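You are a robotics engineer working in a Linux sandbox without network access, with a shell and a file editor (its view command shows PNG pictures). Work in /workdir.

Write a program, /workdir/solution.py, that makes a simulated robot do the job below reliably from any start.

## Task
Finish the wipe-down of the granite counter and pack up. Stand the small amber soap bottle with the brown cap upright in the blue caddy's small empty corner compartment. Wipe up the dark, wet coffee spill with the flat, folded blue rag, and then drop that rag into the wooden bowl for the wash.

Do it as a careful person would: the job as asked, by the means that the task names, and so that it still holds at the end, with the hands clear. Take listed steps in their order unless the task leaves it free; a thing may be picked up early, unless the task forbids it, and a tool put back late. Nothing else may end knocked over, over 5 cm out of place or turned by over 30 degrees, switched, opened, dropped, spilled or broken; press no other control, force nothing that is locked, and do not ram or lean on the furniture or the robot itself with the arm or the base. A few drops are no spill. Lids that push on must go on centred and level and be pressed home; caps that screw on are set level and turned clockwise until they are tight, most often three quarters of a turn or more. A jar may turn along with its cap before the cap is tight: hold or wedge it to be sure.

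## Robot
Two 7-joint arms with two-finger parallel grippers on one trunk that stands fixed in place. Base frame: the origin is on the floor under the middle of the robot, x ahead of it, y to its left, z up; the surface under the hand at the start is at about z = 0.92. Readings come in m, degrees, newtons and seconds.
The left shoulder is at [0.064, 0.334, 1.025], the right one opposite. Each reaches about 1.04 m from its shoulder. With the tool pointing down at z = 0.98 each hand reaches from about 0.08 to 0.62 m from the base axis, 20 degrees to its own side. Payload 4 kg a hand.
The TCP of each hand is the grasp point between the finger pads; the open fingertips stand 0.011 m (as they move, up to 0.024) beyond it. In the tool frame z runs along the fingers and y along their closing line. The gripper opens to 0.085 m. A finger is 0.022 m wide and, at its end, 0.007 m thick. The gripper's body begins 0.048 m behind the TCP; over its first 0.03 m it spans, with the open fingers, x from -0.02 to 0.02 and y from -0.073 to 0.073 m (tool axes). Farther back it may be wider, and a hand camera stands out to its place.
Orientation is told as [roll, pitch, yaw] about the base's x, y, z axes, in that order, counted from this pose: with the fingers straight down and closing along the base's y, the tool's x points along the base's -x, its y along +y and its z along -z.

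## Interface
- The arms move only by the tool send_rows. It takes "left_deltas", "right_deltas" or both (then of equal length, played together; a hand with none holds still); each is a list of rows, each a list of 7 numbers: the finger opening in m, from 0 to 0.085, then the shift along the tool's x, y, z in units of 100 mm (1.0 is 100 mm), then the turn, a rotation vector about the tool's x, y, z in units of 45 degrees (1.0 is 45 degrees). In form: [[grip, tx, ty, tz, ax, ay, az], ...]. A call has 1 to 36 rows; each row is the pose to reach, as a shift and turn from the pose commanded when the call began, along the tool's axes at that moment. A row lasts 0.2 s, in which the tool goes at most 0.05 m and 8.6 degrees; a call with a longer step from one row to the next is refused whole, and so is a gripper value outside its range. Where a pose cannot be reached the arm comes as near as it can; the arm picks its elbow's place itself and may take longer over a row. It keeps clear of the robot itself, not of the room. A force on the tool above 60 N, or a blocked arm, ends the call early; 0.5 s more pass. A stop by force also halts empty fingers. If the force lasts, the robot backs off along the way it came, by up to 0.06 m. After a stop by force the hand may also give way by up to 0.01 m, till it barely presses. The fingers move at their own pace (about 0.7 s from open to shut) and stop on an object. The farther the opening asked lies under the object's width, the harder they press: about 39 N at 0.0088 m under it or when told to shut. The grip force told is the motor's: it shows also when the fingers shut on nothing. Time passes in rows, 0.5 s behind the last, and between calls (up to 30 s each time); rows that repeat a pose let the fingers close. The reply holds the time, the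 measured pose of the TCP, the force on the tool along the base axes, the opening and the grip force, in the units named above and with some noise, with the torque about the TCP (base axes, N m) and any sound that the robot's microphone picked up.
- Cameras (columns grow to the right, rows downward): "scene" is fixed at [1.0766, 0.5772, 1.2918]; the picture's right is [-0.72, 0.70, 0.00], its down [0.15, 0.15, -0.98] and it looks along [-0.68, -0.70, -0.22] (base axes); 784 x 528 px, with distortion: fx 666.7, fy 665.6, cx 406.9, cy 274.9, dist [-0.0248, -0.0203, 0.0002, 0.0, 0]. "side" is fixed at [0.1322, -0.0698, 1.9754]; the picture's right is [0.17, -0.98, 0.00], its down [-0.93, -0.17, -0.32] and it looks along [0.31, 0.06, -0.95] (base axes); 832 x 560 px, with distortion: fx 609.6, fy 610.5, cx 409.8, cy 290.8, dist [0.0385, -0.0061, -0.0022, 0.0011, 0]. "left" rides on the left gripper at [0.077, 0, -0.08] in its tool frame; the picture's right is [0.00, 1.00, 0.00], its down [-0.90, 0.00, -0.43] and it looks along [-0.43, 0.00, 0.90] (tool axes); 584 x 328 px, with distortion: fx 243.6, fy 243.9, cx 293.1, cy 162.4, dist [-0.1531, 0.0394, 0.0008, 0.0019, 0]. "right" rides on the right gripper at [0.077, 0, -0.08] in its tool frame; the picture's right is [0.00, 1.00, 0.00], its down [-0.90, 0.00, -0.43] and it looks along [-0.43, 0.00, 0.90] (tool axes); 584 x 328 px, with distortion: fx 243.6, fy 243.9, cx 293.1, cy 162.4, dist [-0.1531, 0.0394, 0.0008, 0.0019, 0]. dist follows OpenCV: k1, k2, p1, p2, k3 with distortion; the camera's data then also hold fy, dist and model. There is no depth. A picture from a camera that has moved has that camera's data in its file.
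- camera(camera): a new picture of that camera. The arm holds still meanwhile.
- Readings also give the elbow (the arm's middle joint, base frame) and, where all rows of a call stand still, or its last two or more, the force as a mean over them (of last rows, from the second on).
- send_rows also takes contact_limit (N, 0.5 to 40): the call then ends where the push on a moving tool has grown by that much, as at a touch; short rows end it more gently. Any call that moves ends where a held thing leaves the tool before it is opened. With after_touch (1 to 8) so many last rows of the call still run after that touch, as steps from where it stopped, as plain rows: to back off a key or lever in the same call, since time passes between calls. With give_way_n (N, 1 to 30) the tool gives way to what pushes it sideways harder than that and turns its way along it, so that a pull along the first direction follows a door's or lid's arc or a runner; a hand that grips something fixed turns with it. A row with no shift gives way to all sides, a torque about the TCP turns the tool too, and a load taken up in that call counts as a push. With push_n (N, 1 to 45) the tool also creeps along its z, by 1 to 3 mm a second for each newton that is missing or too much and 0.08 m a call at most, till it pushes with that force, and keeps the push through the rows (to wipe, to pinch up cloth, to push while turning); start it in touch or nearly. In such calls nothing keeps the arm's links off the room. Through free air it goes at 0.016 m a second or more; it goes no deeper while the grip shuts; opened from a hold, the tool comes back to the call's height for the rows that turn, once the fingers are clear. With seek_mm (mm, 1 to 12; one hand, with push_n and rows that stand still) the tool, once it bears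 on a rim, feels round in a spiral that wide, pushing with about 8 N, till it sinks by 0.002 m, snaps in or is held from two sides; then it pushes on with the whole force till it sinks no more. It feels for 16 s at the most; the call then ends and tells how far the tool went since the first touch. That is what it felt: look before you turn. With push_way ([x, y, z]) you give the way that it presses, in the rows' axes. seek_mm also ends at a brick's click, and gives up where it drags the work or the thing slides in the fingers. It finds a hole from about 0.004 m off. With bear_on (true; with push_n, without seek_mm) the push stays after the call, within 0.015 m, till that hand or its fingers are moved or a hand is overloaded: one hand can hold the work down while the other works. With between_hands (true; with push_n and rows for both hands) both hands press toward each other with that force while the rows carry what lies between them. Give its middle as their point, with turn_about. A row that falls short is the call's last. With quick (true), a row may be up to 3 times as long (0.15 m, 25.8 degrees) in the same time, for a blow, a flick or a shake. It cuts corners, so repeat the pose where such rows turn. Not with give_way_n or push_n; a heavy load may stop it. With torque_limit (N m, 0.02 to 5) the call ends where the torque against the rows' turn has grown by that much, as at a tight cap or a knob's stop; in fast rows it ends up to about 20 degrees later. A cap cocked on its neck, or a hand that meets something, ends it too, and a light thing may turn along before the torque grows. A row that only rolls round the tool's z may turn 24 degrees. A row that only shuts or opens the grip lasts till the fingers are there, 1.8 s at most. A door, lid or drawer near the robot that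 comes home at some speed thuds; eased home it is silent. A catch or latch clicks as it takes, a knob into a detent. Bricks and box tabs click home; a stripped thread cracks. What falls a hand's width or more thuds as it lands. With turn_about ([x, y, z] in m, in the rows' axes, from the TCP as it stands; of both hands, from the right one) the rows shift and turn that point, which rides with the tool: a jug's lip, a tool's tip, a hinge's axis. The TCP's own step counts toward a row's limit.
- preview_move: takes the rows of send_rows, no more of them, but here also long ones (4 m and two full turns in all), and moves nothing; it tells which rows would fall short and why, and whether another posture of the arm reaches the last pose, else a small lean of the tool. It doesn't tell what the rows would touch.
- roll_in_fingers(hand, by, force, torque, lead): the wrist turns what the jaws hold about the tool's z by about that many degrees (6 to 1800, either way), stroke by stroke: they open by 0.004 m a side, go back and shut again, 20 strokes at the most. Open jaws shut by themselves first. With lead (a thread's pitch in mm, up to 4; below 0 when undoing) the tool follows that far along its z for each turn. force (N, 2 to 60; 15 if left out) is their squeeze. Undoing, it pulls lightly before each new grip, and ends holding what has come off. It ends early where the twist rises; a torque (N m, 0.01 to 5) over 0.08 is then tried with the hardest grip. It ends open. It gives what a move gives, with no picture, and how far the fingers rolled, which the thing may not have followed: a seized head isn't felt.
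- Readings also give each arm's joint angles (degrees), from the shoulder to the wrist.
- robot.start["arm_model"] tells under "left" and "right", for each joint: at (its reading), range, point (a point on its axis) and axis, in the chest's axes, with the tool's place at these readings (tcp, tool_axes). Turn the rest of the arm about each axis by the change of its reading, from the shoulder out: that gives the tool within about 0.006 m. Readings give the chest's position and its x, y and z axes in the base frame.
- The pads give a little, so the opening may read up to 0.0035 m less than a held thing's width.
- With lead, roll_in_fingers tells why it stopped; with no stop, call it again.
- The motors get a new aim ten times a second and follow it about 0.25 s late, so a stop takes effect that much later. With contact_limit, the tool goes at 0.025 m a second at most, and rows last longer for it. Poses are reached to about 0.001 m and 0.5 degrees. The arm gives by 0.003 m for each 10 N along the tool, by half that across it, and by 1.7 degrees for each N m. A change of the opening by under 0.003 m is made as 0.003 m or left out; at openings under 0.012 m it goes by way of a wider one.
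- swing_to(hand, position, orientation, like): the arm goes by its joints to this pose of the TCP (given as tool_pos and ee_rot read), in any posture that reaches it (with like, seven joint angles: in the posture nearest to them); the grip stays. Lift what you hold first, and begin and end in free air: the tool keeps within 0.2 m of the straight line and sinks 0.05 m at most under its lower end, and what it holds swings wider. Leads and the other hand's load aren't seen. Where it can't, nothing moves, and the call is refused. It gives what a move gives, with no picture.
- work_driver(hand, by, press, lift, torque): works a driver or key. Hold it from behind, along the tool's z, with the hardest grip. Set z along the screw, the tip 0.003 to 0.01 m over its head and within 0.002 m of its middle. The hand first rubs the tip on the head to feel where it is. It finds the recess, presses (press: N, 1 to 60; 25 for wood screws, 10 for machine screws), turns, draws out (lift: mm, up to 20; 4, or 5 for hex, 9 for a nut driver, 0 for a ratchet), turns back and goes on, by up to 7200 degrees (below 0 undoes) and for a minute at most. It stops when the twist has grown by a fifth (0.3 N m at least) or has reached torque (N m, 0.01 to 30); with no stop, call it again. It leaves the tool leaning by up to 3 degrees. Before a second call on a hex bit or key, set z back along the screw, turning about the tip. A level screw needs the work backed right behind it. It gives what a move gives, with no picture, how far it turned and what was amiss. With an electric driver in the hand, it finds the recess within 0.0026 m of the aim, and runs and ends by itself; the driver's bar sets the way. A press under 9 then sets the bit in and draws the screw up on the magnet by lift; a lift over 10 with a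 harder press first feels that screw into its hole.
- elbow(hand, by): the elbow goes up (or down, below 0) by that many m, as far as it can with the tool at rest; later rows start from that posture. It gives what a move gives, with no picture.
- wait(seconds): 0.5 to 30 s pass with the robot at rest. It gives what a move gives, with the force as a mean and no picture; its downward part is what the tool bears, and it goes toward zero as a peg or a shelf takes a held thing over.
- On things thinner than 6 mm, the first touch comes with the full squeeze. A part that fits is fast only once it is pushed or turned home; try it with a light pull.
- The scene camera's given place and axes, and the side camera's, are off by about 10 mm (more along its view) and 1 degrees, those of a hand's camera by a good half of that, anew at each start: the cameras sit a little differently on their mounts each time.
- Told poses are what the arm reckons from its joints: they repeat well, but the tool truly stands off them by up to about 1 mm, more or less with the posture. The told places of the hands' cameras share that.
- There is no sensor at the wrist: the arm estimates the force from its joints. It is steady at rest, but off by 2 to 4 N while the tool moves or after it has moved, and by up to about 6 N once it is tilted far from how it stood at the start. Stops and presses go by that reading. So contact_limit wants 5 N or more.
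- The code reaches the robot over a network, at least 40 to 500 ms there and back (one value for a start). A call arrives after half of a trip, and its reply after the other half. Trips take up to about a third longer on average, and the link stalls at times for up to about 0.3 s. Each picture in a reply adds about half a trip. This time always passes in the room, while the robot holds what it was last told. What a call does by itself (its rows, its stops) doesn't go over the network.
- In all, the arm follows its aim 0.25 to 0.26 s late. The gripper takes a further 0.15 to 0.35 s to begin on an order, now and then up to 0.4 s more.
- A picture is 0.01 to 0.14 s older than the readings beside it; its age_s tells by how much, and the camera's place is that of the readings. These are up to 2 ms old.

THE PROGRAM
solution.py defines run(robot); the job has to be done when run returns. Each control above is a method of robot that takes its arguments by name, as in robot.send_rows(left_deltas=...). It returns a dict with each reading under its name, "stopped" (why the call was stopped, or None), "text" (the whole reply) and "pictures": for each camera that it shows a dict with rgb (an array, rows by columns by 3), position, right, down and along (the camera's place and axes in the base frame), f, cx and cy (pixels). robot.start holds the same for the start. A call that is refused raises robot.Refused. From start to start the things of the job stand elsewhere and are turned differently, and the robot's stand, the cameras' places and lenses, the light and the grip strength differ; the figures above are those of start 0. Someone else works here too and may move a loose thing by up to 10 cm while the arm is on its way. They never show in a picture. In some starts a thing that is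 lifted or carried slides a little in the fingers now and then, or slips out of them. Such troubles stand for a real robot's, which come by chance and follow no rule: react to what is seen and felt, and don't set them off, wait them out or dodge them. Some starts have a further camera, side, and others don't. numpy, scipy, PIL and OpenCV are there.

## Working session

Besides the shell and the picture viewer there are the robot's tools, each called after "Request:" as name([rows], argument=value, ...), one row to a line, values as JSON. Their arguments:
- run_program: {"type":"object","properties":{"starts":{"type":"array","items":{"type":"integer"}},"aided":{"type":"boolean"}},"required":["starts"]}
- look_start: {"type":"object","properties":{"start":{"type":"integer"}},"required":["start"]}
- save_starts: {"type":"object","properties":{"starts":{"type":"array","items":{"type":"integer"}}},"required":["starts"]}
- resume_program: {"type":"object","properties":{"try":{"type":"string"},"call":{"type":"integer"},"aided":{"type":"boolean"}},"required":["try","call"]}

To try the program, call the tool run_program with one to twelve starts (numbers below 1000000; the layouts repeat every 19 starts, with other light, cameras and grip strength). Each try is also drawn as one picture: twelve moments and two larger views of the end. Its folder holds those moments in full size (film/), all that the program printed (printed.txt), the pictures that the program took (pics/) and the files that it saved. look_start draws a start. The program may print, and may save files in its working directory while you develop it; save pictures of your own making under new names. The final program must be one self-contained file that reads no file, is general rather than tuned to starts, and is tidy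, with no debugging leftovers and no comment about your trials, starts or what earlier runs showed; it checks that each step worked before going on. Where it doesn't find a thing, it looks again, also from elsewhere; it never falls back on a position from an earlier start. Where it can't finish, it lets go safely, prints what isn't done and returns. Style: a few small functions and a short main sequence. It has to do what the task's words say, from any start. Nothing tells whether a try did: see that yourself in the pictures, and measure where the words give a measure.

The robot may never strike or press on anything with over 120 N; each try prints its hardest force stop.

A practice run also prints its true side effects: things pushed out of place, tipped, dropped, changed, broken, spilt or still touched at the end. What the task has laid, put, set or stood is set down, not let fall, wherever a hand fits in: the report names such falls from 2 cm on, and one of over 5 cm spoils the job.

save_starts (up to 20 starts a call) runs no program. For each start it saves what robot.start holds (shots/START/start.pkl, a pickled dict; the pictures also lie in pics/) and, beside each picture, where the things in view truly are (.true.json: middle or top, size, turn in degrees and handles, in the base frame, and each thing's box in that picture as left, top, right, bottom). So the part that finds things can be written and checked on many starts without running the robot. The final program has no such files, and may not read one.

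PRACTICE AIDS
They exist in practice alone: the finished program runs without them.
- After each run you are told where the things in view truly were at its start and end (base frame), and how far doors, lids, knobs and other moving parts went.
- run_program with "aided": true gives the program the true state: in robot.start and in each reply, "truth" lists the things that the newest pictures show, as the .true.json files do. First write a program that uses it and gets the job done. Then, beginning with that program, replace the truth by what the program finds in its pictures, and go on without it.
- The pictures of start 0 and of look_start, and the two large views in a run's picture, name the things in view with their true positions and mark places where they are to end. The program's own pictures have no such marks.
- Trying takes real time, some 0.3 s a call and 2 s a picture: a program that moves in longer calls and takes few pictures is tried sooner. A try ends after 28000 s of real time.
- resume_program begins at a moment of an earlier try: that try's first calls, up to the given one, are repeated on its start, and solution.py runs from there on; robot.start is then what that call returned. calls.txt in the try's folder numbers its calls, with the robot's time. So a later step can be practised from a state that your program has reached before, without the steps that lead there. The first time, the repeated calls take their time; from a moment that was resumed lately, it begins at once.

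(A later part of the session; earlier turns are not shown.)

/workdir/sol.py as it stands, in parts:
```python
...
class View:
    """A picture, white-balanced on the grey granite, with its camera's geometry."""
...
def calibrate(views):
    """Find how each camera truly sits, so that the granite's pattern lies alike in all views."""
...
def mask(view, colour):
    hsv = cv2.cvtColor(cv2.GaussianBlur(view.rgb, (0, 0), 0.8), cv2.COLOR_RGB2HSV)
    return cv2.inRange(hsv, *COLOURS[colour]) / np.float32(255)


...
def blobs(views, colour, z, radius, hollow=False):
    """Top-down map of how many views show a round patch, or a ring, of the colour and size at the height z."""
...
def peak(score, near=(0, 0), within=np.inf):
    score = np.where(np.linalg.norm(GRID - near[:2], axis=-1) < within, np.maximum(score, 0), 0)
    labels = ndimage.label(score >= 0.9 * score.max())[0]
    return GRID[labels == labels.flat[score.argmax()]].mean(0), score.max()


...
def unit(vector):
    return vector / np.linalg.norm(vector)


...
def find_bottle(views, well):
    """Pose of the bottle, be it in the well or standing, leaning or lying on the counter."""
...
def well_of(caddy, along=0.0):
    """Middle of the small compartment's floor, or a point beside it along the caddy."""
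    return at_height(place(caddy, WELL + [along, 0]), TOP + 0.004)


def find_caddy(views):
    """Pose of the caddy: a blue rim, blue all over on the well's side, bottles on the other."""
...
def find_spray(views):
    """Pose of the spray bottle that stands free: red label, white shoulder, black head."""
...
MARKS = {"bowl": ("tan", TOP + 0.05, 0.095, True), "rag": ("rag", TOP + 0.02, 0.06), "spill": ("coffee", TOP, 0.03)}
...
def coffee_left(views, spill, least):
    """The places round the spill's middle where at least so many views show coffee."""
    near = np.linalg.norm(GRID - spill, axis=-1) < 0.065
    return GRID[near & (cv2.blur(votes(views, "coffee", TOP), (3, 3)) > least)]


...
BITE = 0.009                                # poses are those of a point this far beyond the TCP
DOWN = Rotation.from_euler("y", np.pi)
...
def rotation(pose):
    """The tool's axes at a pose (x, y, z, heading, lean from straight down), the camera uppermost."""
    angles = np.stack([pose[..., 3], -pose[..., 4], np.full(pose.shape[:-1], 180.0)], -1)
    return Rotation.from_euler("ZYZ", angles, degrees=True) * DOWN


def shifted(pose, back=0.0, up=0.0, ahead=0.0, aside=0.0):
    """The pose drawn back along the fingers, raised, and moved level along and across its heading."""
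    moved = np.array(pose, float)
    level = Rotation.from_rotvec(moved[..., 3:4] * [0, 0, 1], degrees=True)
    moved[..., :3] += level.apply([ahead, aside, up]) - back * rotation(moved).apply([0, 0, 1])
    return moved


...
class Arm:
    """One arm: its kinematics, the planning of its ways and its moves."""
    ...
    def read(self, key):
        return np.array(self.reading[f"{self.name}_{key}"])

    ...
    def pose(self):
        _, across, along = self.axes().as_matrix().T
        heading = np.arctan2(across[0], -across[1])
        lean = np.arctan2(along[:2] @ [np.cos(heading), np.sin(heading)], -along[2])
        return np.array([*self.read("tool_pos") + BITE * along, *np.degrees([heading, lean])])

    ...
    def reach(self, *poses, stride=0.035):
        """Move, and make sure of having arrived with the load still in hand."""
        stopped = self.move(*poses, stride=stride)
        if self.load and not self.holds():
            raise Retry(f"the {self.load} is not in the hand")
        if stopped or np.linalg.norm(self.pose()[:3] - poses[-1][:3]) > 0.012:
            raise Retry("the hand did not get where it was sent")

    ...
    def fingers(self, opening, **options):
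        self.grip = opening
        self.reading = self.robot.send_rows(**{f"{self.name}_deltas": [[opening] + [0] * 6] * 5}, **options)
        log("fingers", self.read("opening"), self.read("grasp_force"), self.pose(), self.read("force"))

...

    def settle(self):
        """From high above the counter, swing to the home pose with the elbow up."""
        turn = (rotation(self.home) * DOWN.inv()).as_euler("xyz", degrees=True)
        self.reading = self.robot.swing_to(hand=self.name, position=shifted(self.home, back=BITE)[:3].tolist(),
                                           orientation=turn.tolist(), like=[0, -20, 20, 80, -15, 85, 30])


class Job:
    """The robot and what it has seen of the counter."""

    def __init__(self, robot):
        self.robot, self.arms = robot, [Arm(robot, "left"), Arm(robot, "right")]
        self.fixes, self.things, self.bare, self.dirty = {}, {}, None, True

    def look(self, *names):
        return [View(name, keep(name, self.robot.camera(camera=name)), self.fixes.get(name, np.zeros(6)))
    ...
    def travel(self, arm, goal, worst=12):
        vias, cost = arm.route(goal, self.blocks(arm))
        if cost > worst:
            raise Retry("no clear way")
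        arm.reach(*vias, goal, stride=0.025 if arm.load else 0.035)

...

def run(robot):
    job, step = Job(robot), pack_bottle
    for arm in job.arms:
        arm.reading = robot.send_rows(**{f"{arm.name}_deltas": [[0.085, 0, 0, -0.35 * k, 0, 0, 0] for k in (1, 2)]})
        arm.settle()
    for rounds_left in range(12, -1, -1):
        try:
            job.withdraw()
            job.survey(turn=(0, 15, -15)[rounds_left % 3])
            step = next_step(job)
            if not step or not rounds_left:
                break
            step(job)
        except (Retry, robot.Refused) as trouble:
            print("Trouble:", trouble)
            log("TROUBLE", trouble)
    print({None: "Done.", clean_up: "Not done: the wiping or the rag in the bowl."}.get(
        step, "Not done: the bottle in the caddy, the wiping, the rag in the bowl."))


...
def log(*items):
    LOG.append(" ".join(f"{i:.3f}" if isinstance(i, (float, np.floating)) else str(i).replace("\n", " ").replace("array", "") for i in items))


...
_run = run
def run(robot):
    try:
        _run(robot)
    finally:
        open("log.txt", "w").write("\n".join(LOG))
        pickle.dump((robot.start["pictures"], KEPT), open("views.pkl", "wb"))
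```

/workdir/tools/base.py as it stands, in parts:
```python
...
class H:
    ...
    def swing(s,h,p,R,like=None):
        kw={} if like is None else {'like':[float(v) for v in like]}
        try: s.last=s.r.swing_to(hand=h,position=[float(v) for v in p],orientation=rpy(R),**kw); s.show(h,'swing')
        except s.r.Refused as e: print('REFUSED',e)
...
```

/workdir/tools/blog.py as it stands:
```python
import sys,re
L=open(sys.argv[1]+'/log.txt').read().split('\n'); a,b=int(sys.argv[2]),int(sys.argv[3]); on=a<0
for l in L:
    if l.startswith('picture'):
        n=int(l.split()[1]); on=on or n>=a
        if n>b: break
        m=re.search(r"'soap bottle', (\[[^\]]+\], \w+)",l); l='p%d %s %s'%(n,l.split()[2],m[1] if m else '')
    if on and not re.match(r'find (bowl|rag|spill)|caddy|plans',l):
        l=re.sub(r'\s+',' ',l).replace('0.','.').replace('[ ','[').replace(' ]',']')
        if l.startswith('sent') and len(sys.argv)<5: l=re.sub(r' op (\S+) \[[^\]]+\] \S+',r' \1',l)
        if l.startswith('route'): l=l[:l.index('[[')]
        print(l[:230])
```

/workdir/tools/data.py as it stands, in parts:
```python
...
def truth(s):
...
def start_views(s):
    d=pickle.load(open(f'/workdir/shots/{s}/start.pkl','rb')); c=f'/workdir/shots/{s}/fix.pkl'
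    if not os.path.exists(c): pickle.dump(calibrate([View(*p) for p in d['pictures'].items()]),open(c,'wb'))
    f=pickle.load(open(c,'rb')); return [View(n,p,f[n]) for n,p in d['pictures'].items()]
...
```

Request:
resume_program(try="010_start40", call=87, aided=true)

```text
start 40: the program crashed; ended at 849 s after 231 calls; force stops 0; side effects: soap/cap is still touched; soap lid is still touched; picture: runs/013_start40/film.png
truly, at the start (base frame, m): soap bottle middle [0.581, 0.073, 0.99], turned -45.0 degrees; small caddy well top [0.534, 0.213, 0.924], turned -6.0 degrees; microfibre rag middle [0.798, 0.034, 0.929], its own corners [[0.805, -0.03, 0.942], [0.736, -0.004, 0.935], [0.734, -0.004, 0.931], [0.807, -0.028, 0.938]], 20% lying open; wooden bowl middle [0.682, -0.22, 0.946], turned -24.0 degrees; window spray nozzle middle [0.496, 0.314, 1.166], turned to -0.0 degrees (shut -90.0, open 0.0); microfibre rag middle [0.453, -0.232, 0.927], its own corners [[0.521, -0.201, 0.933], [0.512, -0.174, 0.929], [0.519, -0.174, 0.923], [0.517, -0.188, 0.935]], 26% lying open; window spray trigger middle [0.511, 0.315, 1.137], turned to -0.0 degrees (shut 0.0, open 17.0); window spray head middle [0.54, 0.317, 1.061], turned 4.0 degrees; flip lid middle [0.581, 0.073, 1.067], turned to -0.0 degrees (shut 0.0, open 150.0); cap middle [0.581, 0.073, 1.055], turned -45.0 degrees; degreaser spray nozzle middle [0.616, 0.275, 1.166], turned to -90.0 degrees (shut -90.0, open 0.0); degreaser spray trigger middle [0.619, 0.287, 1.139], turned to -0.0 degrees (shut 0.0, open 17.0); used dryer sheet middle [0.485, 0.061, 0.925], its own corners [[0.453, -0.053, 0.933], [0.544, -0.035, 0.92], [0.506, 0.143, 0.955], [0.525, 0.133, 0.932]],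 62% lying open; degreaser spray head middle [0.624, 0.308, 1.058], turned 76.0 degrees; window spray bottle middle [0.548, 0.318, 1.032], turned 4.0 degrees; refill spray nozzle middle [0.666, 0.294, 1.195], turned to -0.0 degrees (shut -90.0, open 0.0)
truly, at the end (base frame, m): soap bottle middle [0.534, 0.209, 1.106], turned -51.0 degrees; small caddy well top [0.534, 0.213, 0.924], turned -6.0 degrees; microfibre rag middle [0.798, 0.034, 0.929], its own corners [[0.805, -0.03, 0.942], [0.736, -0.004, 0.935], [0.734, -0.004, 0.931], [0.807, -0.028, 0.938]], 20% lying open; wooden bowl middle [0.682, -0.22, 0.946], turned -24.0 degrees; flip lid middle [0.534, 0.209, 1.182], turned to -0.0 degrees (shut 0.0, open 150.0); cap middle [0.534, 0.209, 1.17], turned -51.0 degrees; window spray nozzle middle [0.496, 0.315, 1.166], turned to -0.0 degrees (shut -90.0, open 0.0); degreaser spray nozzle middle [0.616, 0.275, 1.166], turned to -90.0 degrees (shut -90.0, open 0.0); window spray head middle [0.54, 0.318, 1.061], turned 4.0 degrees; window spray trigger middle [0.511, 0.316, 1.137], turned to -0.0 degrees (shut 0.0, open 17.0); degreaser spray trigger middle [0.619, 0.287, 1.139], turned to -0.0 degrees (shut 0.0, open 17.0); degreaser spray head middle [0.624, 0.308, 1.058], turned 76.0 degrees; refill spray nozzle middle [0.666, 0.294, 1.195], turned to -0.0 degrees (shut -90.0, open 0.0); refill spray trigger middle [0.678, 0.295, 1.167], turned to -0.0 degrees (shut 0.0, open 17.0); box flap middle [0.656, 0.228, 1.056], turned to -0.0 degrees (shut 0.0, open 170.0); refill spray head middle [0.701, 0.297, 1.121], turned 4.0 degrees
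truly, parts that move: window spray nozzle turns from -90 (shut) to 0 (open) degrees: -0 at the start, -0 to -0 on the way, -0 at the end; window spray trigger turns from 0 (shut) to 17 (open) degrees: -0 at the start, -0 to -0 on the way, -0 at the end; flip lid turns from 0 (shut) to 150 (open) degrees: -0 at the start, -0 to 0.1 on the way, -0 at the end; degreaser spray nozzle turns from -90 (shut) to 0 (open) degrees: -90 at the start, -90 to -90 on the way, -90 at the end; degreaser spray trigger turns from 0 (shut) to 17 (open) degrees: -0 at the start, -0 to -0 on the way, -0 at the end; refill spray nozzle turns from -90 (shut) to 0 (open) degrees: -0 at the start, -0 to -0 on the way, -0 at the end; refill spray trigger turns from 0 (shut) to 17 (open) degrees: -0 at the start, -0 to -0 on the way, -0 at the end; box flap turns from 0 (shut) to 170 (open) degrees: -0 at the start, -0 to -0 on the way, -0 at the end
last):
  File "<frozen runpy>", line 203, in _run_module_as_main
  File "<frozen runpy>", line 88, in _run_code
  File "solution.py", line 852, in run
    _run(robot)
    ~~~~^^^^^^^
  File "solution.py", line 823, in run
    step(job)
    ~~~~^^^^^
  File "solution.py", line 735, in pack_bottle
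    lower_into_well(job, arm, seat[3])
    ~~~~~~~~~~~~~~~^^^^^^^^^^^^^^^^^^^
  File "solution.py", line 715, in lower_into_well
    bottle, quality = fit_bottle(job.look(), arm.carried(arm.pose()))
                      ~~~~~~~~~~^^^^^^^^^^^^^^^^^^^^^^^^^^^^^^^^^^^^^
  File "solution.py", line 225, in fit_bottle
    shift, quality = fit_edges(views, warmths, edges, len(ways), (0.007, 0.0025))
                     ~~~~~~~~~^^^^^^^^^^^^^^^^^^^^^^^^^^^^^^^^^^^^^^^^^^^^^^^^^^^
  File "solution.py", line 178, in fit_edges
    fit = optimize.minimize(misfit, shift, (width,), "Nelder-Mead", options=options)
    res = _minimize_neldermead(fun, x0, args, callback, bounds=bounds,
                               **options)
    fsim[k] = func(sim[k])
              ~~~~^^^^^^^^
    fx = function(np.copy(x), *(wrapper_args + args))
  File "solution.py", line 173, in misfit
    return np.nan_to_num(contrasts).clip(-1, 0).mean((1, 2)).sum() + 20 * shift @ shift
           ~~~~~~~~~~~~~~~~~~~~~~~~~~~~~~~~~~~~~~~~~^^^^^^^^
    rcount = _count_reduce_items(arr, axis, keepdims=keepdims, where=where)
    items *= arr.shape[mu.normalize_axis_index(ax, arr.ndim)]
                       ~~~~~~~~~~~~~~~~~~~~~~~^^^^^^^^^^^^^^
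numpy.exceptions.AxisError: axis 1 is out of bounds for array of dimension 1
```

```bash
cd /workdir; sed -i "s/print('==',d.split('\/')\[-1\], open(d+'\/printed.txt').read().strip().replace('\\\\n',' | ')\[-300:\])/print('==',d.split('\/')[-1], open(d+'\/printed.txt').read().strip().replace('\\\\n',' | ')[-90:])/" tools/rep.py; python3 tools/rep.py 12; python3 tools/rep.py 13
```

```text
== 012_start21 ^^^^^^^^^^^ | numpy.exceptions.AxisError: axis 1 is out of bounds for array of dimension 1
  [(1335.96,[[48,85],[54,57]]),(15.93,[[-87,-37],[69,50]])] [(1.33,[[-45,42]]),(1.35,[[-45,42]])] T77 q0.61 q1.21 grip0.0515/19.9 [(0.81,[[51,42]])] T13 touch@0.948 T24 [p6 bottle .621,.037,.945 tilt91] [(9.36,[[78,-11],[-30,78]]),(32.06,[[-39,41],[18,71]])] [(0.57,[[51,20]]),(0.55,[[51,10]])] T53 q0.66 q1.36 grip0.0515/19.9 [(0.76,[[-30,11]])] T27 touch@0.948 T34 [p12 bottle .668,-.052,.945 tilt91] [(1231.81,[[-69,-3],[60,85]]),(19.43,[[-81,-38],[84,50]])] [(0.73,[[-30,21]]),(0.74,[[-30,21]])] T77 q0.68 q1.41 grip0.0515/19.8 [(0.79,[[12,21]])] T27 touch@0.946 T32 [p18 bottle .55,-.108,.945 tilt91] [(18.85,[[63,-37],[-33,50]]),(0.79,[[12,-3],[3,85]])] T115 q0.74 q1.50 grip0.0515/19.6 [(0.8,[[45,85]])] T26 touch@1.004 T41 
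  TROUBLE it found no way there; nothing moved [p24 bottle .631,.001,.99] [(0.46,[[-45,48],[3,48]]),(0.51,[[51,48],[75,48]])] T85 q0.43 q0.86 grip0.0299/19.0 T15
== 013_start40 ^^^^^^^^^^^ | numpy.exceptions.AxisError: axis 1 is out of bounds for array of dimension 1
  [(4.7,[[111,-7],[-24,85]]),(24.54,[[147,-29],[-57,64]])] [(4.61,[[111,-7]]),(0.65,[[99,28]])] T93 q0.58 q1.18 grip0.0515/21.5 [(0.74,[[-9,28]])] T4 touch@0.944 T29 [p6 bottle .61,-.067,.945 tilt90] [(30.2,[[-93,26],[51,85]]),(11.17,[[-45,-1],[27,85]])] [(0.72,[[-9,24]]),(0.72,[[-9,24]])] T120 q0.63 q1.28 grip0.052/22.3 [(0.81,[[36,24]])] T24 touch@0.944 T32 [p12 bottle .646,.045,.945 tilt90] [(27.59,[[87,-17],[-33,71]]),(1165.65,[[120,8],[0,85]])] [(0.63,[[36,21]]),(0.6,[[36,21]])] T92 q0.59 q1.26 grip0.0515/21.6 [(0.78,[[12,21]])] T25 
  STOP@0.989 stopped in row 9 (right hand): the held thing left the tool; the commanded pose is now the measured one stopped in row 9 (right hand): the held thing left the tool; the commanded pose is now the measured one
  T94 [p18 bottle .583,-.082,.945 tilt91] [(16.51,[[69,-32],[54,64]]),(33.05,[[-63,-56],[21,85]])] [(0.99,[[24,26]]),(0.92,[[24,6]])] T123 q0.67 q1.34 grip0.0515/21.3 [(0.63,[[27,6]])] T29 
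  STOP@0.986 stopped in row 7 (right hand): the held thing left the tool; the commanded pose is now the measured one stopped in row 7 (right hand): the held thing left the tool; the commanded pose is now the measured one
  T79 [p24 bottle .602,.018,.945 tilt90] [(23.57,[[69,-22],[-39,64]]),(30.45,[[99,19],[-33,64]])] [(0.58,[[12,12]]),(0.57,[[12,12]])] T106 q0.57 q1.18 grip0.0512/22.3 [(0.82,[[-30,13]])] T22 touch@0.942 T36 [p30 bottle .669,-.057,.945 tilt90] [(1717.65,[[-102,-2],[63,85]]),(19.26,[[-81,-39],[84,50]])] [(0.86,[[-30,31]]),(0.87,[[-30,31]])] T77 q0.64 q1.28 grip0.0515/21.7 [(0.77,[[33,31]])] T26 touch@0.947 T30 [p36 bottle .608,.051,.945 tilt90] [(16.33,[[72,-12],[-27,78]]),(481.16,[[-57,-54],[3,71]])] [(0.57,[[33,10]]),(0.58,[[33,10]])] T67 q0.59 q1.21 grip0.052/21.8 [(0.77,[[18,10]])] T26 touch@0.946 T33 [p42 bottle .552,-.12,.945 tilt90] [(16.49,[[63,-39],[36,50]]),(0.92,[[15,-5],[21,85]])] T122 q0.63 q1.30 grip0.0515/21.7 [(0.79,[[39,85]])] T29 touch@1.004 T42 [p48 bottle .655,.039,.99] [(0.42,[[-27,48],[12,48]]),(0.44,[[66,48],[48,48]])] T83 q0.45 q0.89 grip0.0317/22.1 T15
```

```bash
cd /workdir; python3 tools/blog.py runs/012_start21 23 25 q | grep -v "^bottle\|^well\|^things\|^close" | cut -c1-190; for d in runs/011_start3 runs/011_start7 runs/013_start40 runs/012_start21 runs/011_start58; do grep -A1 "^route .* \[ *0.365" $d/log.txt | grep "^sent" | sed -E 's/.*op [0-9.]+ (\[[^]]+\]).*/\1/' | tr -d '\n' | sed -E 's/ +/ /g; s/\.[0-9]*//g'; echo; done
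```

```text
p23 right [.55, -.108, .945], 91
sent right [.562 -.105 .947 12. -3.393] -> [.561 -.106 .947 12.006 -3.7] F [1.5 -.8 1.] op .0741 [16.1 4.4 -14.9 66. 8.8 78.4 -18.] 515.700 None 
fingers .0515 19.6 [.561 -.105 .948 11.987 -3.7] [.6 .5 1.]
sent right [.562 -.105 .962 12. -3.393] -> [.562 -.105 .962 12. -3.1] F [1.5 .1 -1.6] op .0515 [16.2 39.5 -15. 64.7 8.7 79.8 -17.8] 519.500 None 
route right [.628 -.002 1.042 45. 84.693] cost .383 clear .026 
sent right [.628 -.002 1.042 45. 84.693] -> [.628 -.002 1.043 44.806 84.601] F [-1.4 1.9 -1.] op .0512 [-6.9 41.3 -33.3 122.3 26. -56.3 1.4] 527.400 None 
sent right [.628 -.002 .93 44.806 84.601] -> [.628 -.002 1.004 44.804 84.501] F [-2.2 4.4 -.5] op .0512 [-5.4 47.1 -31.3 123. 26.5 -61.6 13.9] 53.200 stopped in row 6 (right hand): the force
fingers .0697 .1 [.628 -.002 1.005 44.804 84.501] [-2. 3.9 .4]
sent right [.585 -.044 1.01 44.804 84.501] -> [.586 -.044 1.011 44.706 84.501] F [-1. 3.5 2.1] op .0697 [-11. 44.1 -31. 132.5 3.4 -66.9 14.3] 534.300 None 
route right [.365 -.42 1.335 1. 42.] cost .060 clear .041 
sent right [.365 -.42 1.335 1. 42.] -> [.367 -.422 1.334 1.333 41.802] F [.1 1.6 .4] op .0697 [-68.1 -16.1 -7.8 79. 138.3 -97.9 -122.7] 545.600 None 
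TROUBLE it found no way there; nothing moved
fingers .0853 .1 [.364 .42 1.335 -1. 41.801] [-.2 -1.3 .3]
sent left [.42 .17 1.325 -1. 35.] -> [.42 .169 1.325 -9.829 34.801] F [. .6 -1.] op .0853 [-13.5 -9.1 -35.4 69.3 2.5 84.1 -12.8] 55.500 None 
p24 left [.631, .001, .99], 0
sent left [.7 .17 1.325 -25. 5.] -> [.7 .169 1.327 -25.353 5.1] F [.4 -.4 -.1] op .0853 [-12.4 2.7 -36.1 52.1 5.7 6.8 8.5] 554.100 None 
p25 left [.631, .001, .99], 0
sent left [.365 .42 1.335 -1. 42.] -> [.365 .42 1.333 -1.033 42.1] F [-.4 -.9 -1.6] op .0853 [-47.8 -17. 3. 8.2 -35. 92.5 51.6] 558.200 None 
fingers .0853 .0 [.367 -.422 1.333 1.233 41.802] [-.8 .4 -.2]
sent right [.42 -.17 1.325 1. 35.] -> [.42 -.171 1.325 9.785 35.1] F [.5 1.5 .3] op .0853 [-76.8 -29.3 -44.6 69.6 137.7 -97.1 -157.9] 563.200 None 
[-20 -18 16 80 -24 87 41][ 41 -30 30 80 13 84 6][-29 -18 11 79 -27 89 44 ]
[-17 -18 17 79 -23 86 40][ 39 -31 30 80 13 84 6 ][-29 -17 12 80 -28 88 44]
[ 54 -35 28 80 25 87 -5][ -9 -19 20 80 -19 85 37][ 4 -21 26 79 -12 84 30][ 7 -22 26 80 -10 83 28][ 42 -31 30 80 15 84 4][ 46 -32 30 80 18 85 1][ 31 -28 30 80 6 82 12][ -48 -16 2 79 144 -93 -128]
[ 54 -35 29 80 25 87 -5 ][ 18 -24 28 79 -2 83 21][ 44 -33 29 81 17 84 2][ -68 -16 -7 79 138 -97 -122]
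[-51 -16 1 79 -36 93 52][-33 -17 9 79 -29 89 45]
```

```bash
cd /workdir; python3 - <<'E'
s=open('/workdir/sol.py').read()
def sub(a,b,new):
    global s
    i=s.index(a); j=s.index(b,i); s=s[:i]+new+s[j:]
sub("    def settle(self):","class Job:",'''    def swing(self, pose, wrist):
        turn = (rotation(pose) * DOWN.inv()).as_euler("xyz", degrees=True)
        self.reading = self.robot.swing_to(hand=self.name, position=shifted(pose, back=BITE)[:3].tolist(),
                                           orientation=turn.tolist(), like=[0, -20, 20, 80, -15, wrist, 30])

    def settle(self):
        """From high above the counter, swing home with the elbow up; a flipped wrist is straightened first."""
        if self.read("joint angles")[5] < 0:
            self.swing(self.home + [0.1, 0, 0.3, 0, 68], 15)
        self.swing(self.home, 85)


''')
s=s.replace('''def run(robot):
    try:
        _run(robot)''','''def run(robot):
    if len(robot.start["pictures"]) < 3:
        robot.start["pictures"] = {n: robot.camera(camera=n)["pictures"][n] for n in ("scene", "right", "left", "side")}
    try:
        _run(robot)''')
open('/workdir/sol.py','w').write(s)
E
grep -n "swing\|send_rows" runs/012_start21/calls.txt | tail -32 | grep -B3 -A2 -n "5[34][0-9]\.[0-9] s" | cut -c1-60 | tail -12; head -3 runs/012_start21/calls.txt; wc -l runs/012_start21/calls.txt
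```

```text
11-194:194 518.1 s send_rows
12-195:195 519.5 s send_rows
13-196:196 527.4 s send_rows
14:197:197 530.2 s send_rows
15:198:198 532.5 s send_rows
16:199:199 534.3 s send_rows
17:200:200 545.6 s send_rows
18:201:201 548.5 s send_rows
19-202:202 550.5 s send_rows
20-204:204 554.1 s send_rows
1 1.1 s send_rows
2 7.8 s swing_to
3 9.1 s send_rows
221 runs/012_start21/calls.txt
```

Request:
save_starts(starts=[100,101,102,103,104,105,106,107,108,109,110,111,112,113,114,115,116,117,118,119])

```text
shots/100: start.pkl, pics/000_scene.true.json, pics/000_right.true.json, pics/000_left.true.json, pics/000_side.true.json
shots/101: start.pkl, pics/000_scene.true.json, pics/000_right.true.json, pics/000_left.true.json, pics/000_side.true.json
shots/102: start.pkl, pics/000_scene.true.json, pics/000_right.true.json, pics/000_left.true.json, pics/000_side.true.json
shots/103: start.pkl, pics/000_scene.true.json, pics/000_right.true.json, pics/000_left.true.json, pics/000_side.true.json
shots/104: start.pkl, pics/000_scene.true.json, pics/000_right.true.json, pics/000_left.true.json, pics/000_side.true.json
shots/105: start.pkl, pics/000_scene.true.json, pics/000_right.true.json, pics/000_left.true.json, pics/000_side.true.json
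shots/106: start.pkl, pics/000_scene.true.json, pics/000_right.true.json, pics/000_left.true.json, pics/000_side.true.json
shots/107: start.pkl, pics/000_scene.true.json, pics/000_right.true.json, pics/000_left.true.json, pics/000_side.true.json
shots/108: start.pkl, pics/000_scene.true.json, pics/000_right.true.json, pics/000_left.true.json, pics/000_side.true.json
shots/109: start.pkl, pics/000_scene.true.json, pics/000_right.true.json, pics/000_left.true.json, pics/000_side.true.json
shots/110: start.pkl, pics/000_scene.true.json, pics/000_right.true.json, pics/000_left.true.json, pics/000_side.true.json
shots/111: start.pkl, pics/000_scene.true.json, pics/000_right.true.json, pics/000_left.true.json, pics/000_side.true.json
shots/112: start.pkl, pics/000_scene.true.json, pics/000_right.true.json, pics/000_left.true.json, pics/000_side.true.json
shots/113: start.pkl, pics/000_scene.true.json, pics/000_right.true.json, pics/000_left.true.json, pics/000_side.true.json
shots/114: start.pkl, pics/000_scene.true.json, pics/000_right.true.json, pics/000_left.true.json, pics/000_side.true.json
shots/115: start.pkl, pics/000_scene.true.json, pics/000_right.true.json, pics/000_left.true.json, pics/000_side.true.json
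shots/116: start.pkl, pics/000_scene.true.json, pics/000_right.true.json, pics/000_left.true.json, pics/000_side.true.json
shots/117: start.pkl, pics/000_scene.true.json, pics/000_right.true.json, pics/000_left.true.json, pics/000_side.true.json
shots/118: start.pkl, pics/000_scene.true.json, pics/000_right.true.json, pics/000_left.true.json, pics/000_side.true.json
shots/119: start.pkl, pics/000_scene.true.json, pics/000_right.true.json, pics/000_left.true.json, pics/000_side.true.json
```

```bash
cd /workdir/tools; cat > tf2.py <<'E'
from data import *
import sol,warnings; warnings.simplefilter('ignore')
sol.log=lambda *a:L.append(a); L=[]
for s in map(int,sys.argv[1:]):
    V=start_views(s); T=truth(s); o=[]
    for n in MARKS:
        xy,c=peak(blobs(V,*MARKS[n])); o.append('%s %.0f/%.1f'%(n[:2],np.linalg.norm(xy-T[n])*1e3,c))
    p=find_caddy(V); q=L[-1][-1]; o.append('cad %s/%.2f'%('-' if p is None else '%.0f'%(np.linalg.norm(well_of(p)[:2]-T['well'])*1e3),q))
    p=find_spray(V); o.append('spr %s'%('-' if p is None else '%.0f,%.0f'%(np.linalg.norm(p[:2]-T['spray'])*1e3,(np.degrees(p[2]-T['nozzle'])+180)%360-180)))
    b=find_bottle(V,np.r_[T['well'],.924]); q=max(f[1] for f in L[-1][1]) if L[-1][0]=='bottle' else -1; o.append('bot %s/%.1f'%('-' if b is None else '%.0f'%(np.linalg.norm(b[0,:2]-T['bottle'])*1e3),q))
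    print(s,*o,sep='  ',flush=True)
E
export OMP_NUM_THREADS=1 OPENBLAS_NUM_THREADS=1; (python3 tf2.py $(seq 100 109) > /tmp/a.txt 2>&1 & python3 tf2.py $(seq 110 119) > /tmp/b.txt 2>&1; wait); cat /tmp/a.txt /tmp/b.txt
```

```text
100  bo 3/1.9  ra 6/3.3  sp 10/2.7  cad -/0.18  spr 16,26  bot 3/1.4
101  bo 3/2.4  ra 5/3.4  sp 4/2.7  cad 7/0.51  spr 5,-14  bot 6/1.5
102  bo 4/1.3  ra 3/3.2  sp 7/1.0  cad -/0.16  spr 21,-94  bot 6/1.1
103  bo 1/3.1  ra 4/3.6  sp 1/2.6  cad -/0.36  spr 7,6  bot 1/1.5
104  bo 4/3.4  ra 3/3.6  sp 6/2.7  cad 5/0.52  spr 5,6  bot 4/1.8
105  bo 3/2.2  ra 7/3.7  sp 8/2.8  cad 19/0.53  spr 8,-24  bot 4/1.7
106  bo 9/2.8  ra 10/3.4  sp 7/3.0  cad 15/0.50  spr 3,-4  bot 3/2.2
107  bo 3/2.6  ra 16/2.9  sp 7/1.5  cad 3/0.55  spr 7,6  bot 3/1.6
108  bo 11/2.5  ra 21/3.5  sp 12/2.6  cad 2/0.51  spr 4,16  bot 8/0.9
109  bo 8/3.2  ra 11/3.7  sp 8/2.7  cad 7/0.69  spr 8,6  bot 6/1.8
110  bo 4/2.4  ra 14/3.4  sp 5/2.4  cad -/0.26  spr 14,16  bot 4/1.1
111  bo 2/1.8  ra 21/2.9  sp 7/0.9  cad 2/0.58  spr 3,-4  bot 2/1.3
112  bo 3/3.6  ra 14/3.3  sp 5/2.8  cad 3/0.56  spr 4,6  bot 2/1.8
113  bo 4/3.1  ra 12/3.5  sp 4/2.7  cad 7/0.72  spr 9,6  bot 6/1.9
114  bo 4/2.5  ra 7/3.7  sp 4/2.8  cad 3/0.45  spr 3,6  bot 3/1.3
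115  bo 3/2.4  ra 9/3.4  sp 7/3.1  cad -/0.32  spr 6,-4  bot 10/1.4
116  bo 6/2.1  ra 12/2.8  sp 7/0.9  cad 12/0.47  spr 14,6  bot 15/1.1
117  bo 5/1.2  ra 17/3.2  sp 19/1.1  cad -/0.21  spr 32,-104  bot 14/1.1
118  bo 10/2.5  ra 14/3.5  sp 9/2.5  cad -/0.36  spr 6,-4  bot 9/1.5
119  bo 4/2.8  ra 3/3.3  sp 2/2.7  cad -/0.36  spr 10,166  bot 4/1.4
```

```bash
cd /workdir/tools; cat > tm.py <<'E'
from data import *
import warnings; warnings.simplefilter('ignore')
rows=[]
for s in map(int,sys.argv[1:]):
    V=start_views(s); r=[]
    for v in V:
        im=v.picture['rgb'][...,::-1].copy()
        for c,col in (('tan',(0,255,255)),('coffee',(0,0,255)),('rag',(255,0,255)),('caddy',(0,255,0))):
            cs,_=cv2.findContours((mask(v,c)>0).astype(np.uint8),cv2.RETR_LIST,cv2.CHAIN_APPROX_NONE); cv2.drawContours(im,[k for k in cs if len(k)>12],-1,col,1)
        r.append(cv2.resize(im,(330,205),interpolation=cv2.INTER_AREA))
    rows.append(np.hstack(r))
cv2.imwrite('/workdir/out/tm.png',np.vstack(rows))
E
python3 tm.py 102 117 111 116
```

```text
(no output)
```

View /workdir/out/tm.png

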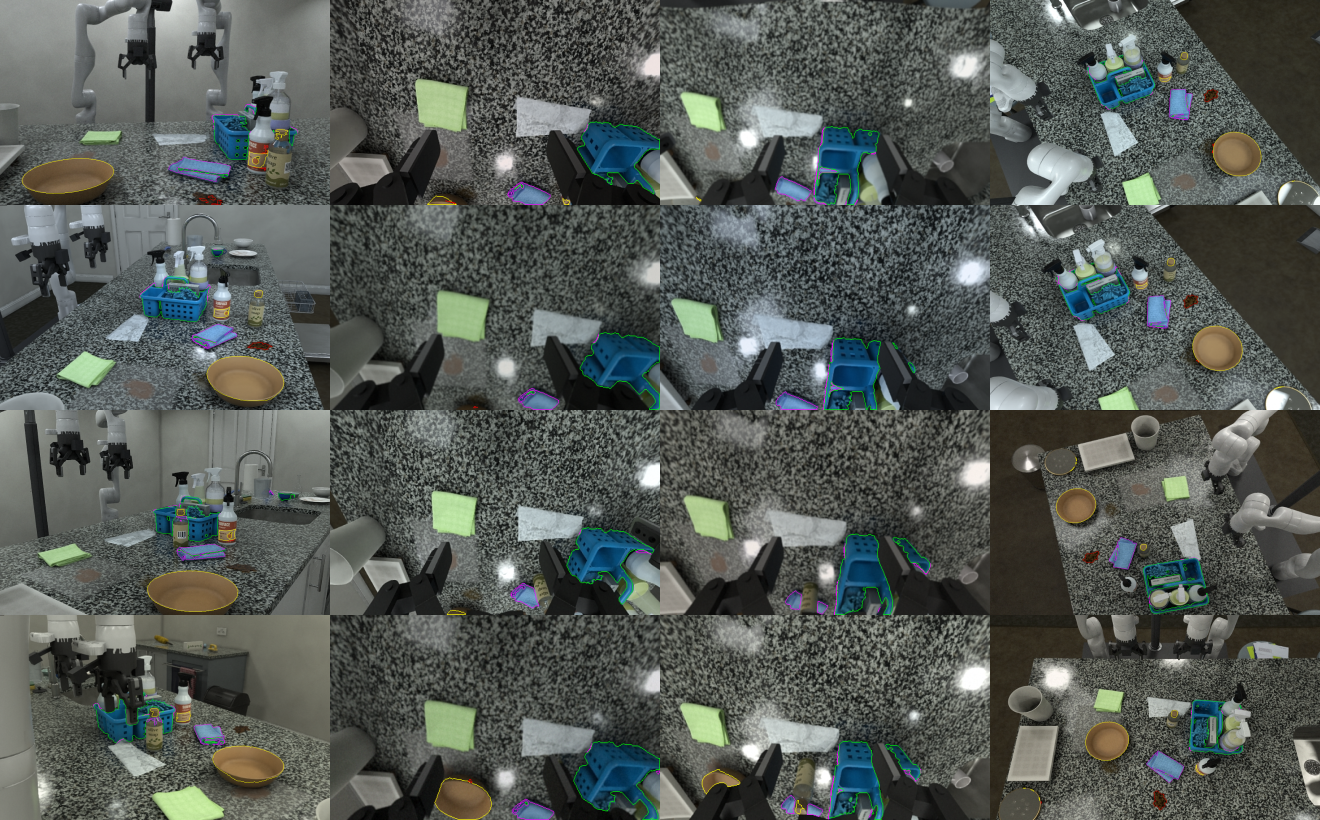

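```bash
cd /workdir/tools; cat > tf3.py <<'E'
from data import *
import sol,warnings; warnings.simplefilter('ignore')
sol.log=lambda *a:L.append(a); L=[]
for d in sys.argv[2:]:
  S,K=pickle.load(open(f'/workdir/runs/{d}/views.pkl','rb'))[:2]; s=int(d.split('start')[1]); T=truth(s)
  for drop in eval(sys.argv[1]):
    V=[View(a,p) for a,p,_ in K[:8] if a not in drop]; calibrate(V+[View(a,p) for a,p in S.items() if a not in drop]); o=[]
    for n in MARKS:
        xy,c=peak(blobs(V,*MARKS[n])); o.append('%s %.0f/%.1f'%(n[:2],np.linalg.norm(xy-T[n])*1e3,c))
    p=find_caddy(V); q=L[-1][-1]; o.append('well %s/%.2f'%('-' if p is None else '%.0f,%.0f'%tuple((well_of(p)[:2]-T['well'])*1e3),q))
    p=find_spray(V); o.append('spr %s'%('-' if p is None else '%.0f,%.0f'%(np.linalg.norm(p[:2]-T['spray'])*1e3,(np.degrees(p[2]-T['nozzle'])+180)%360-180)))
    b=find_bottle(V,np.r_[T['well'],.924]); q=max(f[1] for f in L[-1][1]) if L[-1][0]=='bottle' else -1; o.append('bot %s/%.1f'%('-' if b is None else '%.0f,%.0f'%(np.linalg.norm(b[0,:2]-T['bottle'])*1e3,1e3*(b[0,2]-1.058)),q))
    o.append('coffee %d'%len(coffee_left(V,T['spill'],1.5)))
    print(d[9:],''.join(x[:2] for x in drop),*o,sep='  ',flush=True)
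E
export OMP_NUM_THREADS=1 OPENBLAS_NUM_THREADS=1; A="[('side',),('side','scene')]"; (python3 tf3.py "$A" 011_start21 011_start3 011_start7 011_start40 > /tmp/a.txt 2>&1 & python3 tf3.py "$A" 011_start58 011_start76 006_start29 006_start32 > /tmp/b.txt 2>&1; wait); cat /tmp/a.txt /tmp/b.txt
```

```text
21  si  bo 2/6.2  ra 6/6.6  sp 2/3.2  well -0,-0/1.32  spr 1,-4  bot 1,0/2.4  coffee 601
21  sisc  bo 2/5.3  ra 7/5.6  sp 2/3.2  well -0,-0/1.16  spr 1,-4  bot 1,-0/2.0  coffee 599
3  si  bo 3/4.8  ra 6/6.4  sp 2/5.1  well -0,-0/1.19  spr 2,-4  bot 1,0/1.9  coffee 688
3  sisc  bo 4/3.9  ra 6/5.5  sp 2/4.3  well 0,-0/1.15  spr 1,-4  bot 1,2/1.1  coffee 631
7  si  bo 2/5.0  ra 4/6.5  sp 1/3.2  well -1,-2/1.27  spr 1,-4  bot 1,0/1.7  coffee 595
7  sisc  bo 3/4.0  ra 5/5.6  sp 1/3.2  well -1,-2/1.21  spr 1,-4  bot 1,1/1.0  coffee 591
40  si  bo 1/6.2  ra 6/6.1  sp 2/3.6  well 0,-2/1.28  spr 2,-4  bot 2,-0/2.3  coffee 633
40  sisc  bo 1/5.3  ra 5/5.7  sp 2/3.6  well 0,-1/1.18  spr 3,-4  bot 2,-0/2.0  coffee 634
58  si  bo 0/5.4  ra 4/4.6  sp 3/4.1  well 0,1/1.18  spr 4,-4  bot 0,-0/2.2  coffee 641
58  sisc  bo 1/4.4  ra 4/3.7  sp 4/3.4  well -0,1/0.95  spr 3,-4  bot 1,0/1.6  coffee 619
76  si  bo 3/4.2  ra 4/4.7  sp 0/2.8  well 1,0/1.02  spr 3,16  bot 1,-0/3.0  coffee 616
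76  sisc  bo 2/3.3  ra 3/3.8  sp 0/2.8  well 0,0/0.96  spr 2,6  bot 2,-1/2.5  coffee 617
29  si  bo 1/4.4  ra 6/4.7  sp 1/2.9  well -1,1/1.03  spr 3,-4  bot 2,0/2.1  coffee 625
29  sisc  bo 2/3.5  ra 5/3.8  sp 1/2.9  well -1,1/0.85  spr 3,-4  bot 2,1/1.4  coffee 625
32  si  bo 0/4.7  ra 3/4.7  sp 3/4.1  well 0,2/1.14  spr 2,-4  bot 1,0/1.9  coffee 656
32  sisc  bo 1/3.8  ra 1/3.7  sp 2/3.2  well 0,2/0.94  spr 2,-4  bot 1,1/1.4  coffee 593
```

```bash
cd /workdir; cat > tools/inj.py <<'E'


# practice-only fault injection
DONE = set()
def once(name):
    if name in FAULTS and name not in DONE:
        DONE.add(name); log("NOTE", name); return True
_pack, _clean, _wipe, _drop, _let = pack_bottle, clean_up, wipe_spill, drop_rag, Arm.let_go
def pack_bottle(job):
    if once("bottle moved"):
        job.things["bottle"] = job.things["bottle"] + [0.0, 0.045, 0]
    elif once("caddy off"):
        job.things["caddy"] = job.things["caddy"] + [0.009, 0, 0]
    _pack(job)
def clean_up(job):
    if once("rag moved"):
        job.things["rag"] = job.things["rag"] + [0.05, 0.04]
    elif once("bowl moved"):
        job.things["bowl"] = job.things["bowl"] + [-0.05, -0.06]
    _clean(job)
def slip(arm):
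    arm.fingers(0.07); arm.fingers(0); arm.reach(shifted(arm.pose(), up=0.01))
def wipe_spill(job, arm, middle):
    if once("slip on spill"):
        job.travel(arm, shifted(middle, up=0.08)); slip(arm)
    if once("skip wipe"):
        job.dirty = False; return
    _wipe(job, arm, middle)
def drop_rag(job, arm, drop):
    if "bowl moved" not in FAULTS and once("slip on rim"):
        p = shifted(drop, up=0.06); p[:2] += 0.09 * unit(job.things["spill"] - drop[:2]); job.travel(arm, p); slip(arm)
    _drop(job, arm, drop)
E
(cat sol.py tools/inj.py; echo 'FAULTS = {"bottle moved", "caddy off", "rag moved", "bowl moved", "slip on spill", "skip wipe"}') > solution.py
```

```text
(no output)
```

Request:
run_program(starts=[104,107], aided=true)

```text
start 104: the program ran to its end; ended at 399 s after 156 calls; force stops 0; side effects: blue rag was laid on the spill, not wiped over it; picture: runs/015_start104/film.png
truly, at the start (base frame, m): soap bottle middle [0.633, -0.057, 0.99], turned -127.0 degrees; small caddy well top [0.766, -0.213, 0.924], turned 174.0 degrees; microfibre rag middle [0.502, -0.034, 0.929], its own corners [[0.495, 0.03, 0.942], [0.564, 0.004, 0.935], [0.566, 0.004, 0.931], [0.493, 0.028, 0.938]], 20% lying open; wooden bowl middle [0.566, 0.152, 0.946], turned 93.0 degrees; surface spray nozzle middle [0.473, -0.161, 1.131], turned to -0.0 degrees (shut -90.0, open 0.0); surface spray head middle [0.488, -0.193, 1.039], turned -66.0 degrees; surface spray trigger middle [0.479, -0.172, 1.103], turned to -0.0 degrees (shut 0.0, open 17.0); surface spray bottle middle [0.49, -0.198, 1.011], turned -66.0 degrees; refill spray head middle [0.599, -0.296, 1.121], turned -176.0 degrees; refill spray bottle middle [0.594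, -0.297, 1.094], turned -176.0 degrees; refill spray trigger middle [0.622, -0.295, 1.167], turned to -0.0 degrees (shut 0.0, open 17.0); refill spray nozzle middle [0.634, -0.294, 1.195], turned to -0.0 degrees (shut -90.0, open 0.0); box flap middle [0.644, -0.228, 1.056], turned to -0.0 degrees (shut 0.0, open 170.0); baking soda can middle [0.6, -0.299, 0.973], turned 170.0 degrees; degreaser spray head middle [0.676, -0.308, 1.058], turned -104.0 degrees; degreaser spray nozzle middle [0.684, -0.275, 1.166], turned to -90.0 degrees (shut -90.0, open 0.0)
truly, at the end (base frame, m): soap bottle middle [0.767, -0.213, 0.994], turned -147.0 degrees; microfibre rag middle [0.559, 0.148, 0.941], its own corners [[0.63, 0.152, 0.946], [0.605, 0.092, 0.947], [0.597, 0.09, 0.944], [0.619, 0.166, 0.935]], 17% lying open; wooden bowl middle [0.566, 0.152, 0.946], turned 93.0 degrees; refill spray head middle [0.599, -0.296, 1.121], turned -176.0 degrees; refill spray nozzle middle [0.634, -0.294, 1.195], turned to -0.0 degrees (shut -90.0, open 0.0); refill spray trigger middle [0.622, -0.295, 1.167], turned to -0.0 degrees (shut 0.0, open 17.0); surface spray head middle [0.488, -0.193, 1.039], turned -66.0 degrees; surface spray nozzle middle [0.473, -0.161, 1.131], turned to -0.0 degrees (shut -90.0, open 0.0); surface spray trigger middle [0.479, -0.172, 1.103], turned to -0.0 degrees (shut 0.0, open 17.0); refill spray bottle middle [0.594, -0.297, 1.094], turned -176.0 degrees; degreaser spray head middle [0.676, -0.308, 1.058], turned -104.0 degrees; degreaser spray nozzle middle [0.684, -0.275, 1.166], turned to -90.0 degrees (shut -90.0, open 0.0); degreaser spray trigger middle [0.681, -0.287, 1.139], turned to -0.0 degrees (shut 0.0, open 17.0); surface spray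 bottle middle [0.49, -0.198, 1.011], turned -66.0 degrees; mirror plate middle [0.325, 0.56, 0.924], turned -180.0 degrees; box flap middle [0.644, -0.228, 1.056], turned to -0.0 degrees (shut 0.0, open 170.0)
truly, parts that move: surface spray nozzle turns from -90 (shut) to 0 (open) degrees: -0 at the start, -0 to -0 on the way, -0 at the end; surface spray trigger turns from 0 (shut) to 17 (open) degrees: -0 at the start, -0 to -0 on the way, -0 at the end; refill spray trigger turns from 0 (shut) to 17 (open) degrees: -0 at the start, -0 to -0 on the way, -0 at the end; refill spray nozzle turns from -90 (shut) to 0 (open) degrees: -0 at the start, -0 to -0 on the way, -0 at the end; box flap turns from 0 (shut) to 170 (open) degrees: -0 at the start, -0 to -0 on the way, -0 at the end; degreaser spray nozzle turns from -90 (shut) to 0 (open) degrees: -90 at the start, -90 to -90 on the way, -90 at the end; degreaser spray trigger turns from 0 (shut) to 17 (open) degrees: -0 at the start, -0 to -0 on the way, -0 at the end; flip lid turns from 0 (shut) to 150 (open) degrees: -0 at the start, -0 to 0.1 on the way, -0 at the end
Trouble: the bottle has moved
Trouble: the rag has moved
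Trouble: the rag is not in the hand
Done.

start 107: the program ran to its end; ended at 439 s after 163 calls; force stops 0; side effects: blue rag was laid on the spill, not wiped over it; picture: runs/015_start107/film.png
truly, at the start (base frame, m): soap bottle middle [0.696, 0.068, 0.99], turned 156.0 degrees; small caddy well top [0.534, 0.213, 0.924], turned -6.0 degrees; microfibre rag middle [0.798, 0.034, 0.929], its own corners [[0.805, -0.03, 0.942], [0.736, -0.004, 0.935], [0.734, -0.004, 0.931], [0.807, -0.028, 0.938]], 20% lying open; wooden bowl middle [0.73, -0.189, 0.946], turned 16.0 degrees; window spray nozzle middle [0.496, 0.314, 1.166], turned to -0.0 degrees (shut -90.0, open 0.0); window spray trigger middle [0.511, 0.315, 1.137], turned to -0.0 degrees (shut 0.0, open 17.0); window spray head middle [0.54, 0.317, 1.061], turned 4.0 degrees; microfibre rag middle [0.453, -0.232, 0.927], its own corners [[0.521, -0.201, 0.933], [0.512, -0.174, 0.929], [0.519, -0.174, 0.923], [0.517, -0.188, 0.935]], 26% lying open; degreaser spray nozzle middle [0.616, 0.275, 1.166], turned to -90.0 degrees (shut -90.0, open 0.0); used dryer sheet middle [0.485, 0.061, 0.925], its own corners [[0.453, -0.053, 0.933], [0.544, -0.035, 0.92], [0.506, 0.143, 0.955], [0.525, 0.133, 0.932]], 62% lying open; degreaser spray trigger middle [0.619, 0.287, 1.139], turned to -0.0 degrees (shut 0.0, open 17.0); window spray bottle middle [0.548, 0.318, 1.032], turned 4.0 degrees; degreaser spray head middle [0.624, 0.308, 1.058], turned 76.0 degrees; refill spray nozzle middle [0.666, 0.294, 1.195], turned to -0.0 degrees (shut -90.0, open 0.0); box flap middle [0.656, 0.228, 1.056], turned to -0.0 degrees (shut 0.0, open 170.0); refill spray trigger middle [0.678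, 0.295, 1.167], turned to -0.0 degrees (shut 0.0, open 17.0)
truly, at the end (base frame, m): soap bottle middle [0.532, 0.213, 0.994], turned 107.0 degrees; small caddy well top [0.534, 0.213, 0.924], turned -6.0 degrees; microfibre rag middle [0.732, -0.188, 0.942], its own corners [[0.71, -0.249, 0.927], [0.66, -0.209, 0.953], [0.664, -0.215, 0.944], [0.721, -0.231, 0.927]], 16% lying open; wooden bowl middle [0.73, -0.189, 0.946], turned 16.0 degrees; window spray nozzle middle [0.496, 0.314, 1.166], turned to -0.0 degrees (shut -90.0, open 0.0); window spray trigger middle [0.511, 0.315, 1.137], turned to -0.0 degrees (shut 0.0, open 17.0); window spray head middle [0.54, 0.317, 1.061], turned 4.0 degrees; degreaser spray nozzle middle [0.616, 0.275, 1.166], turned to -90.0 degrees (shut -90.0, open 0.0); degreaser spray head middle [0.624, 0.308, 1.058], turned 76.0 degrees; degreaser spray trigger middle [0.619, 0.287, 1.139], turned to -0.0 degrees (shut 0.0, open 17.0); refill spray nozzle middle [0.666, 0.294, 1.195], turned to -0.0 degrees (shut -90.0, open 0.0); flip lid middle [0.532, 0.214, 1.071], turned to 0.0 degrees (shut 0.0, open 150.0); refill spray trigger middle [0.678, 0.295, 1.167], turned to -0.0 degrees (shut 0.0, open 17.0); cap middle [0.532, 0.213, 1.059], turned 107.0 degrees; window spray bottle middle [0.548, 0.318, 1.032], turned 4.0 degrees; refill spray head middle [0.701, 0.296, 1.121], turned 4.0 degrees
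truly, parts that move: window spray nozzle turns from -90 (shut) to 0 (open) degrees: -0 at the start, -0 to -0 on the way, -0 at the end; window spray trigger turns from 0 (shut) to 17 (open) degrees: -0 at the start, -0 to -0 on the way, -0 at the end; degreaser spray nozzle turns from -90 (shut) to 0 (open) degrees: -90 at the start, -90 to -90 on the way, -90 at the end; degreaser spray trigger turns from 0 (shut) to 17 (open) degrees: -0 at the start, -0 to -0 on the way, -0 at the end; refill spray nozzle turns from -90 (shut) to 0 (open) degrees: -0 at the start, -0 to -0 on the way, -0 at the end; box flap turns from 0 (shut) to 170 (open) degrees: -0 at the start, -0 to -0 on the way, -0 at the end; refill spray trigger turns from 0 (shut) to 17 (open) degrees: -0 at the start, -0 to -0 on the way, -0 at the end; flip lid turns from 0 (shut) to 150 (open) degrees: -0 at the start, -0 to -0 on the way, 0 at the end
Trouble: the rag has moved
Trouble: the rag is not in the hand
Trouble: the hand did not get where it was sent
Done.
```

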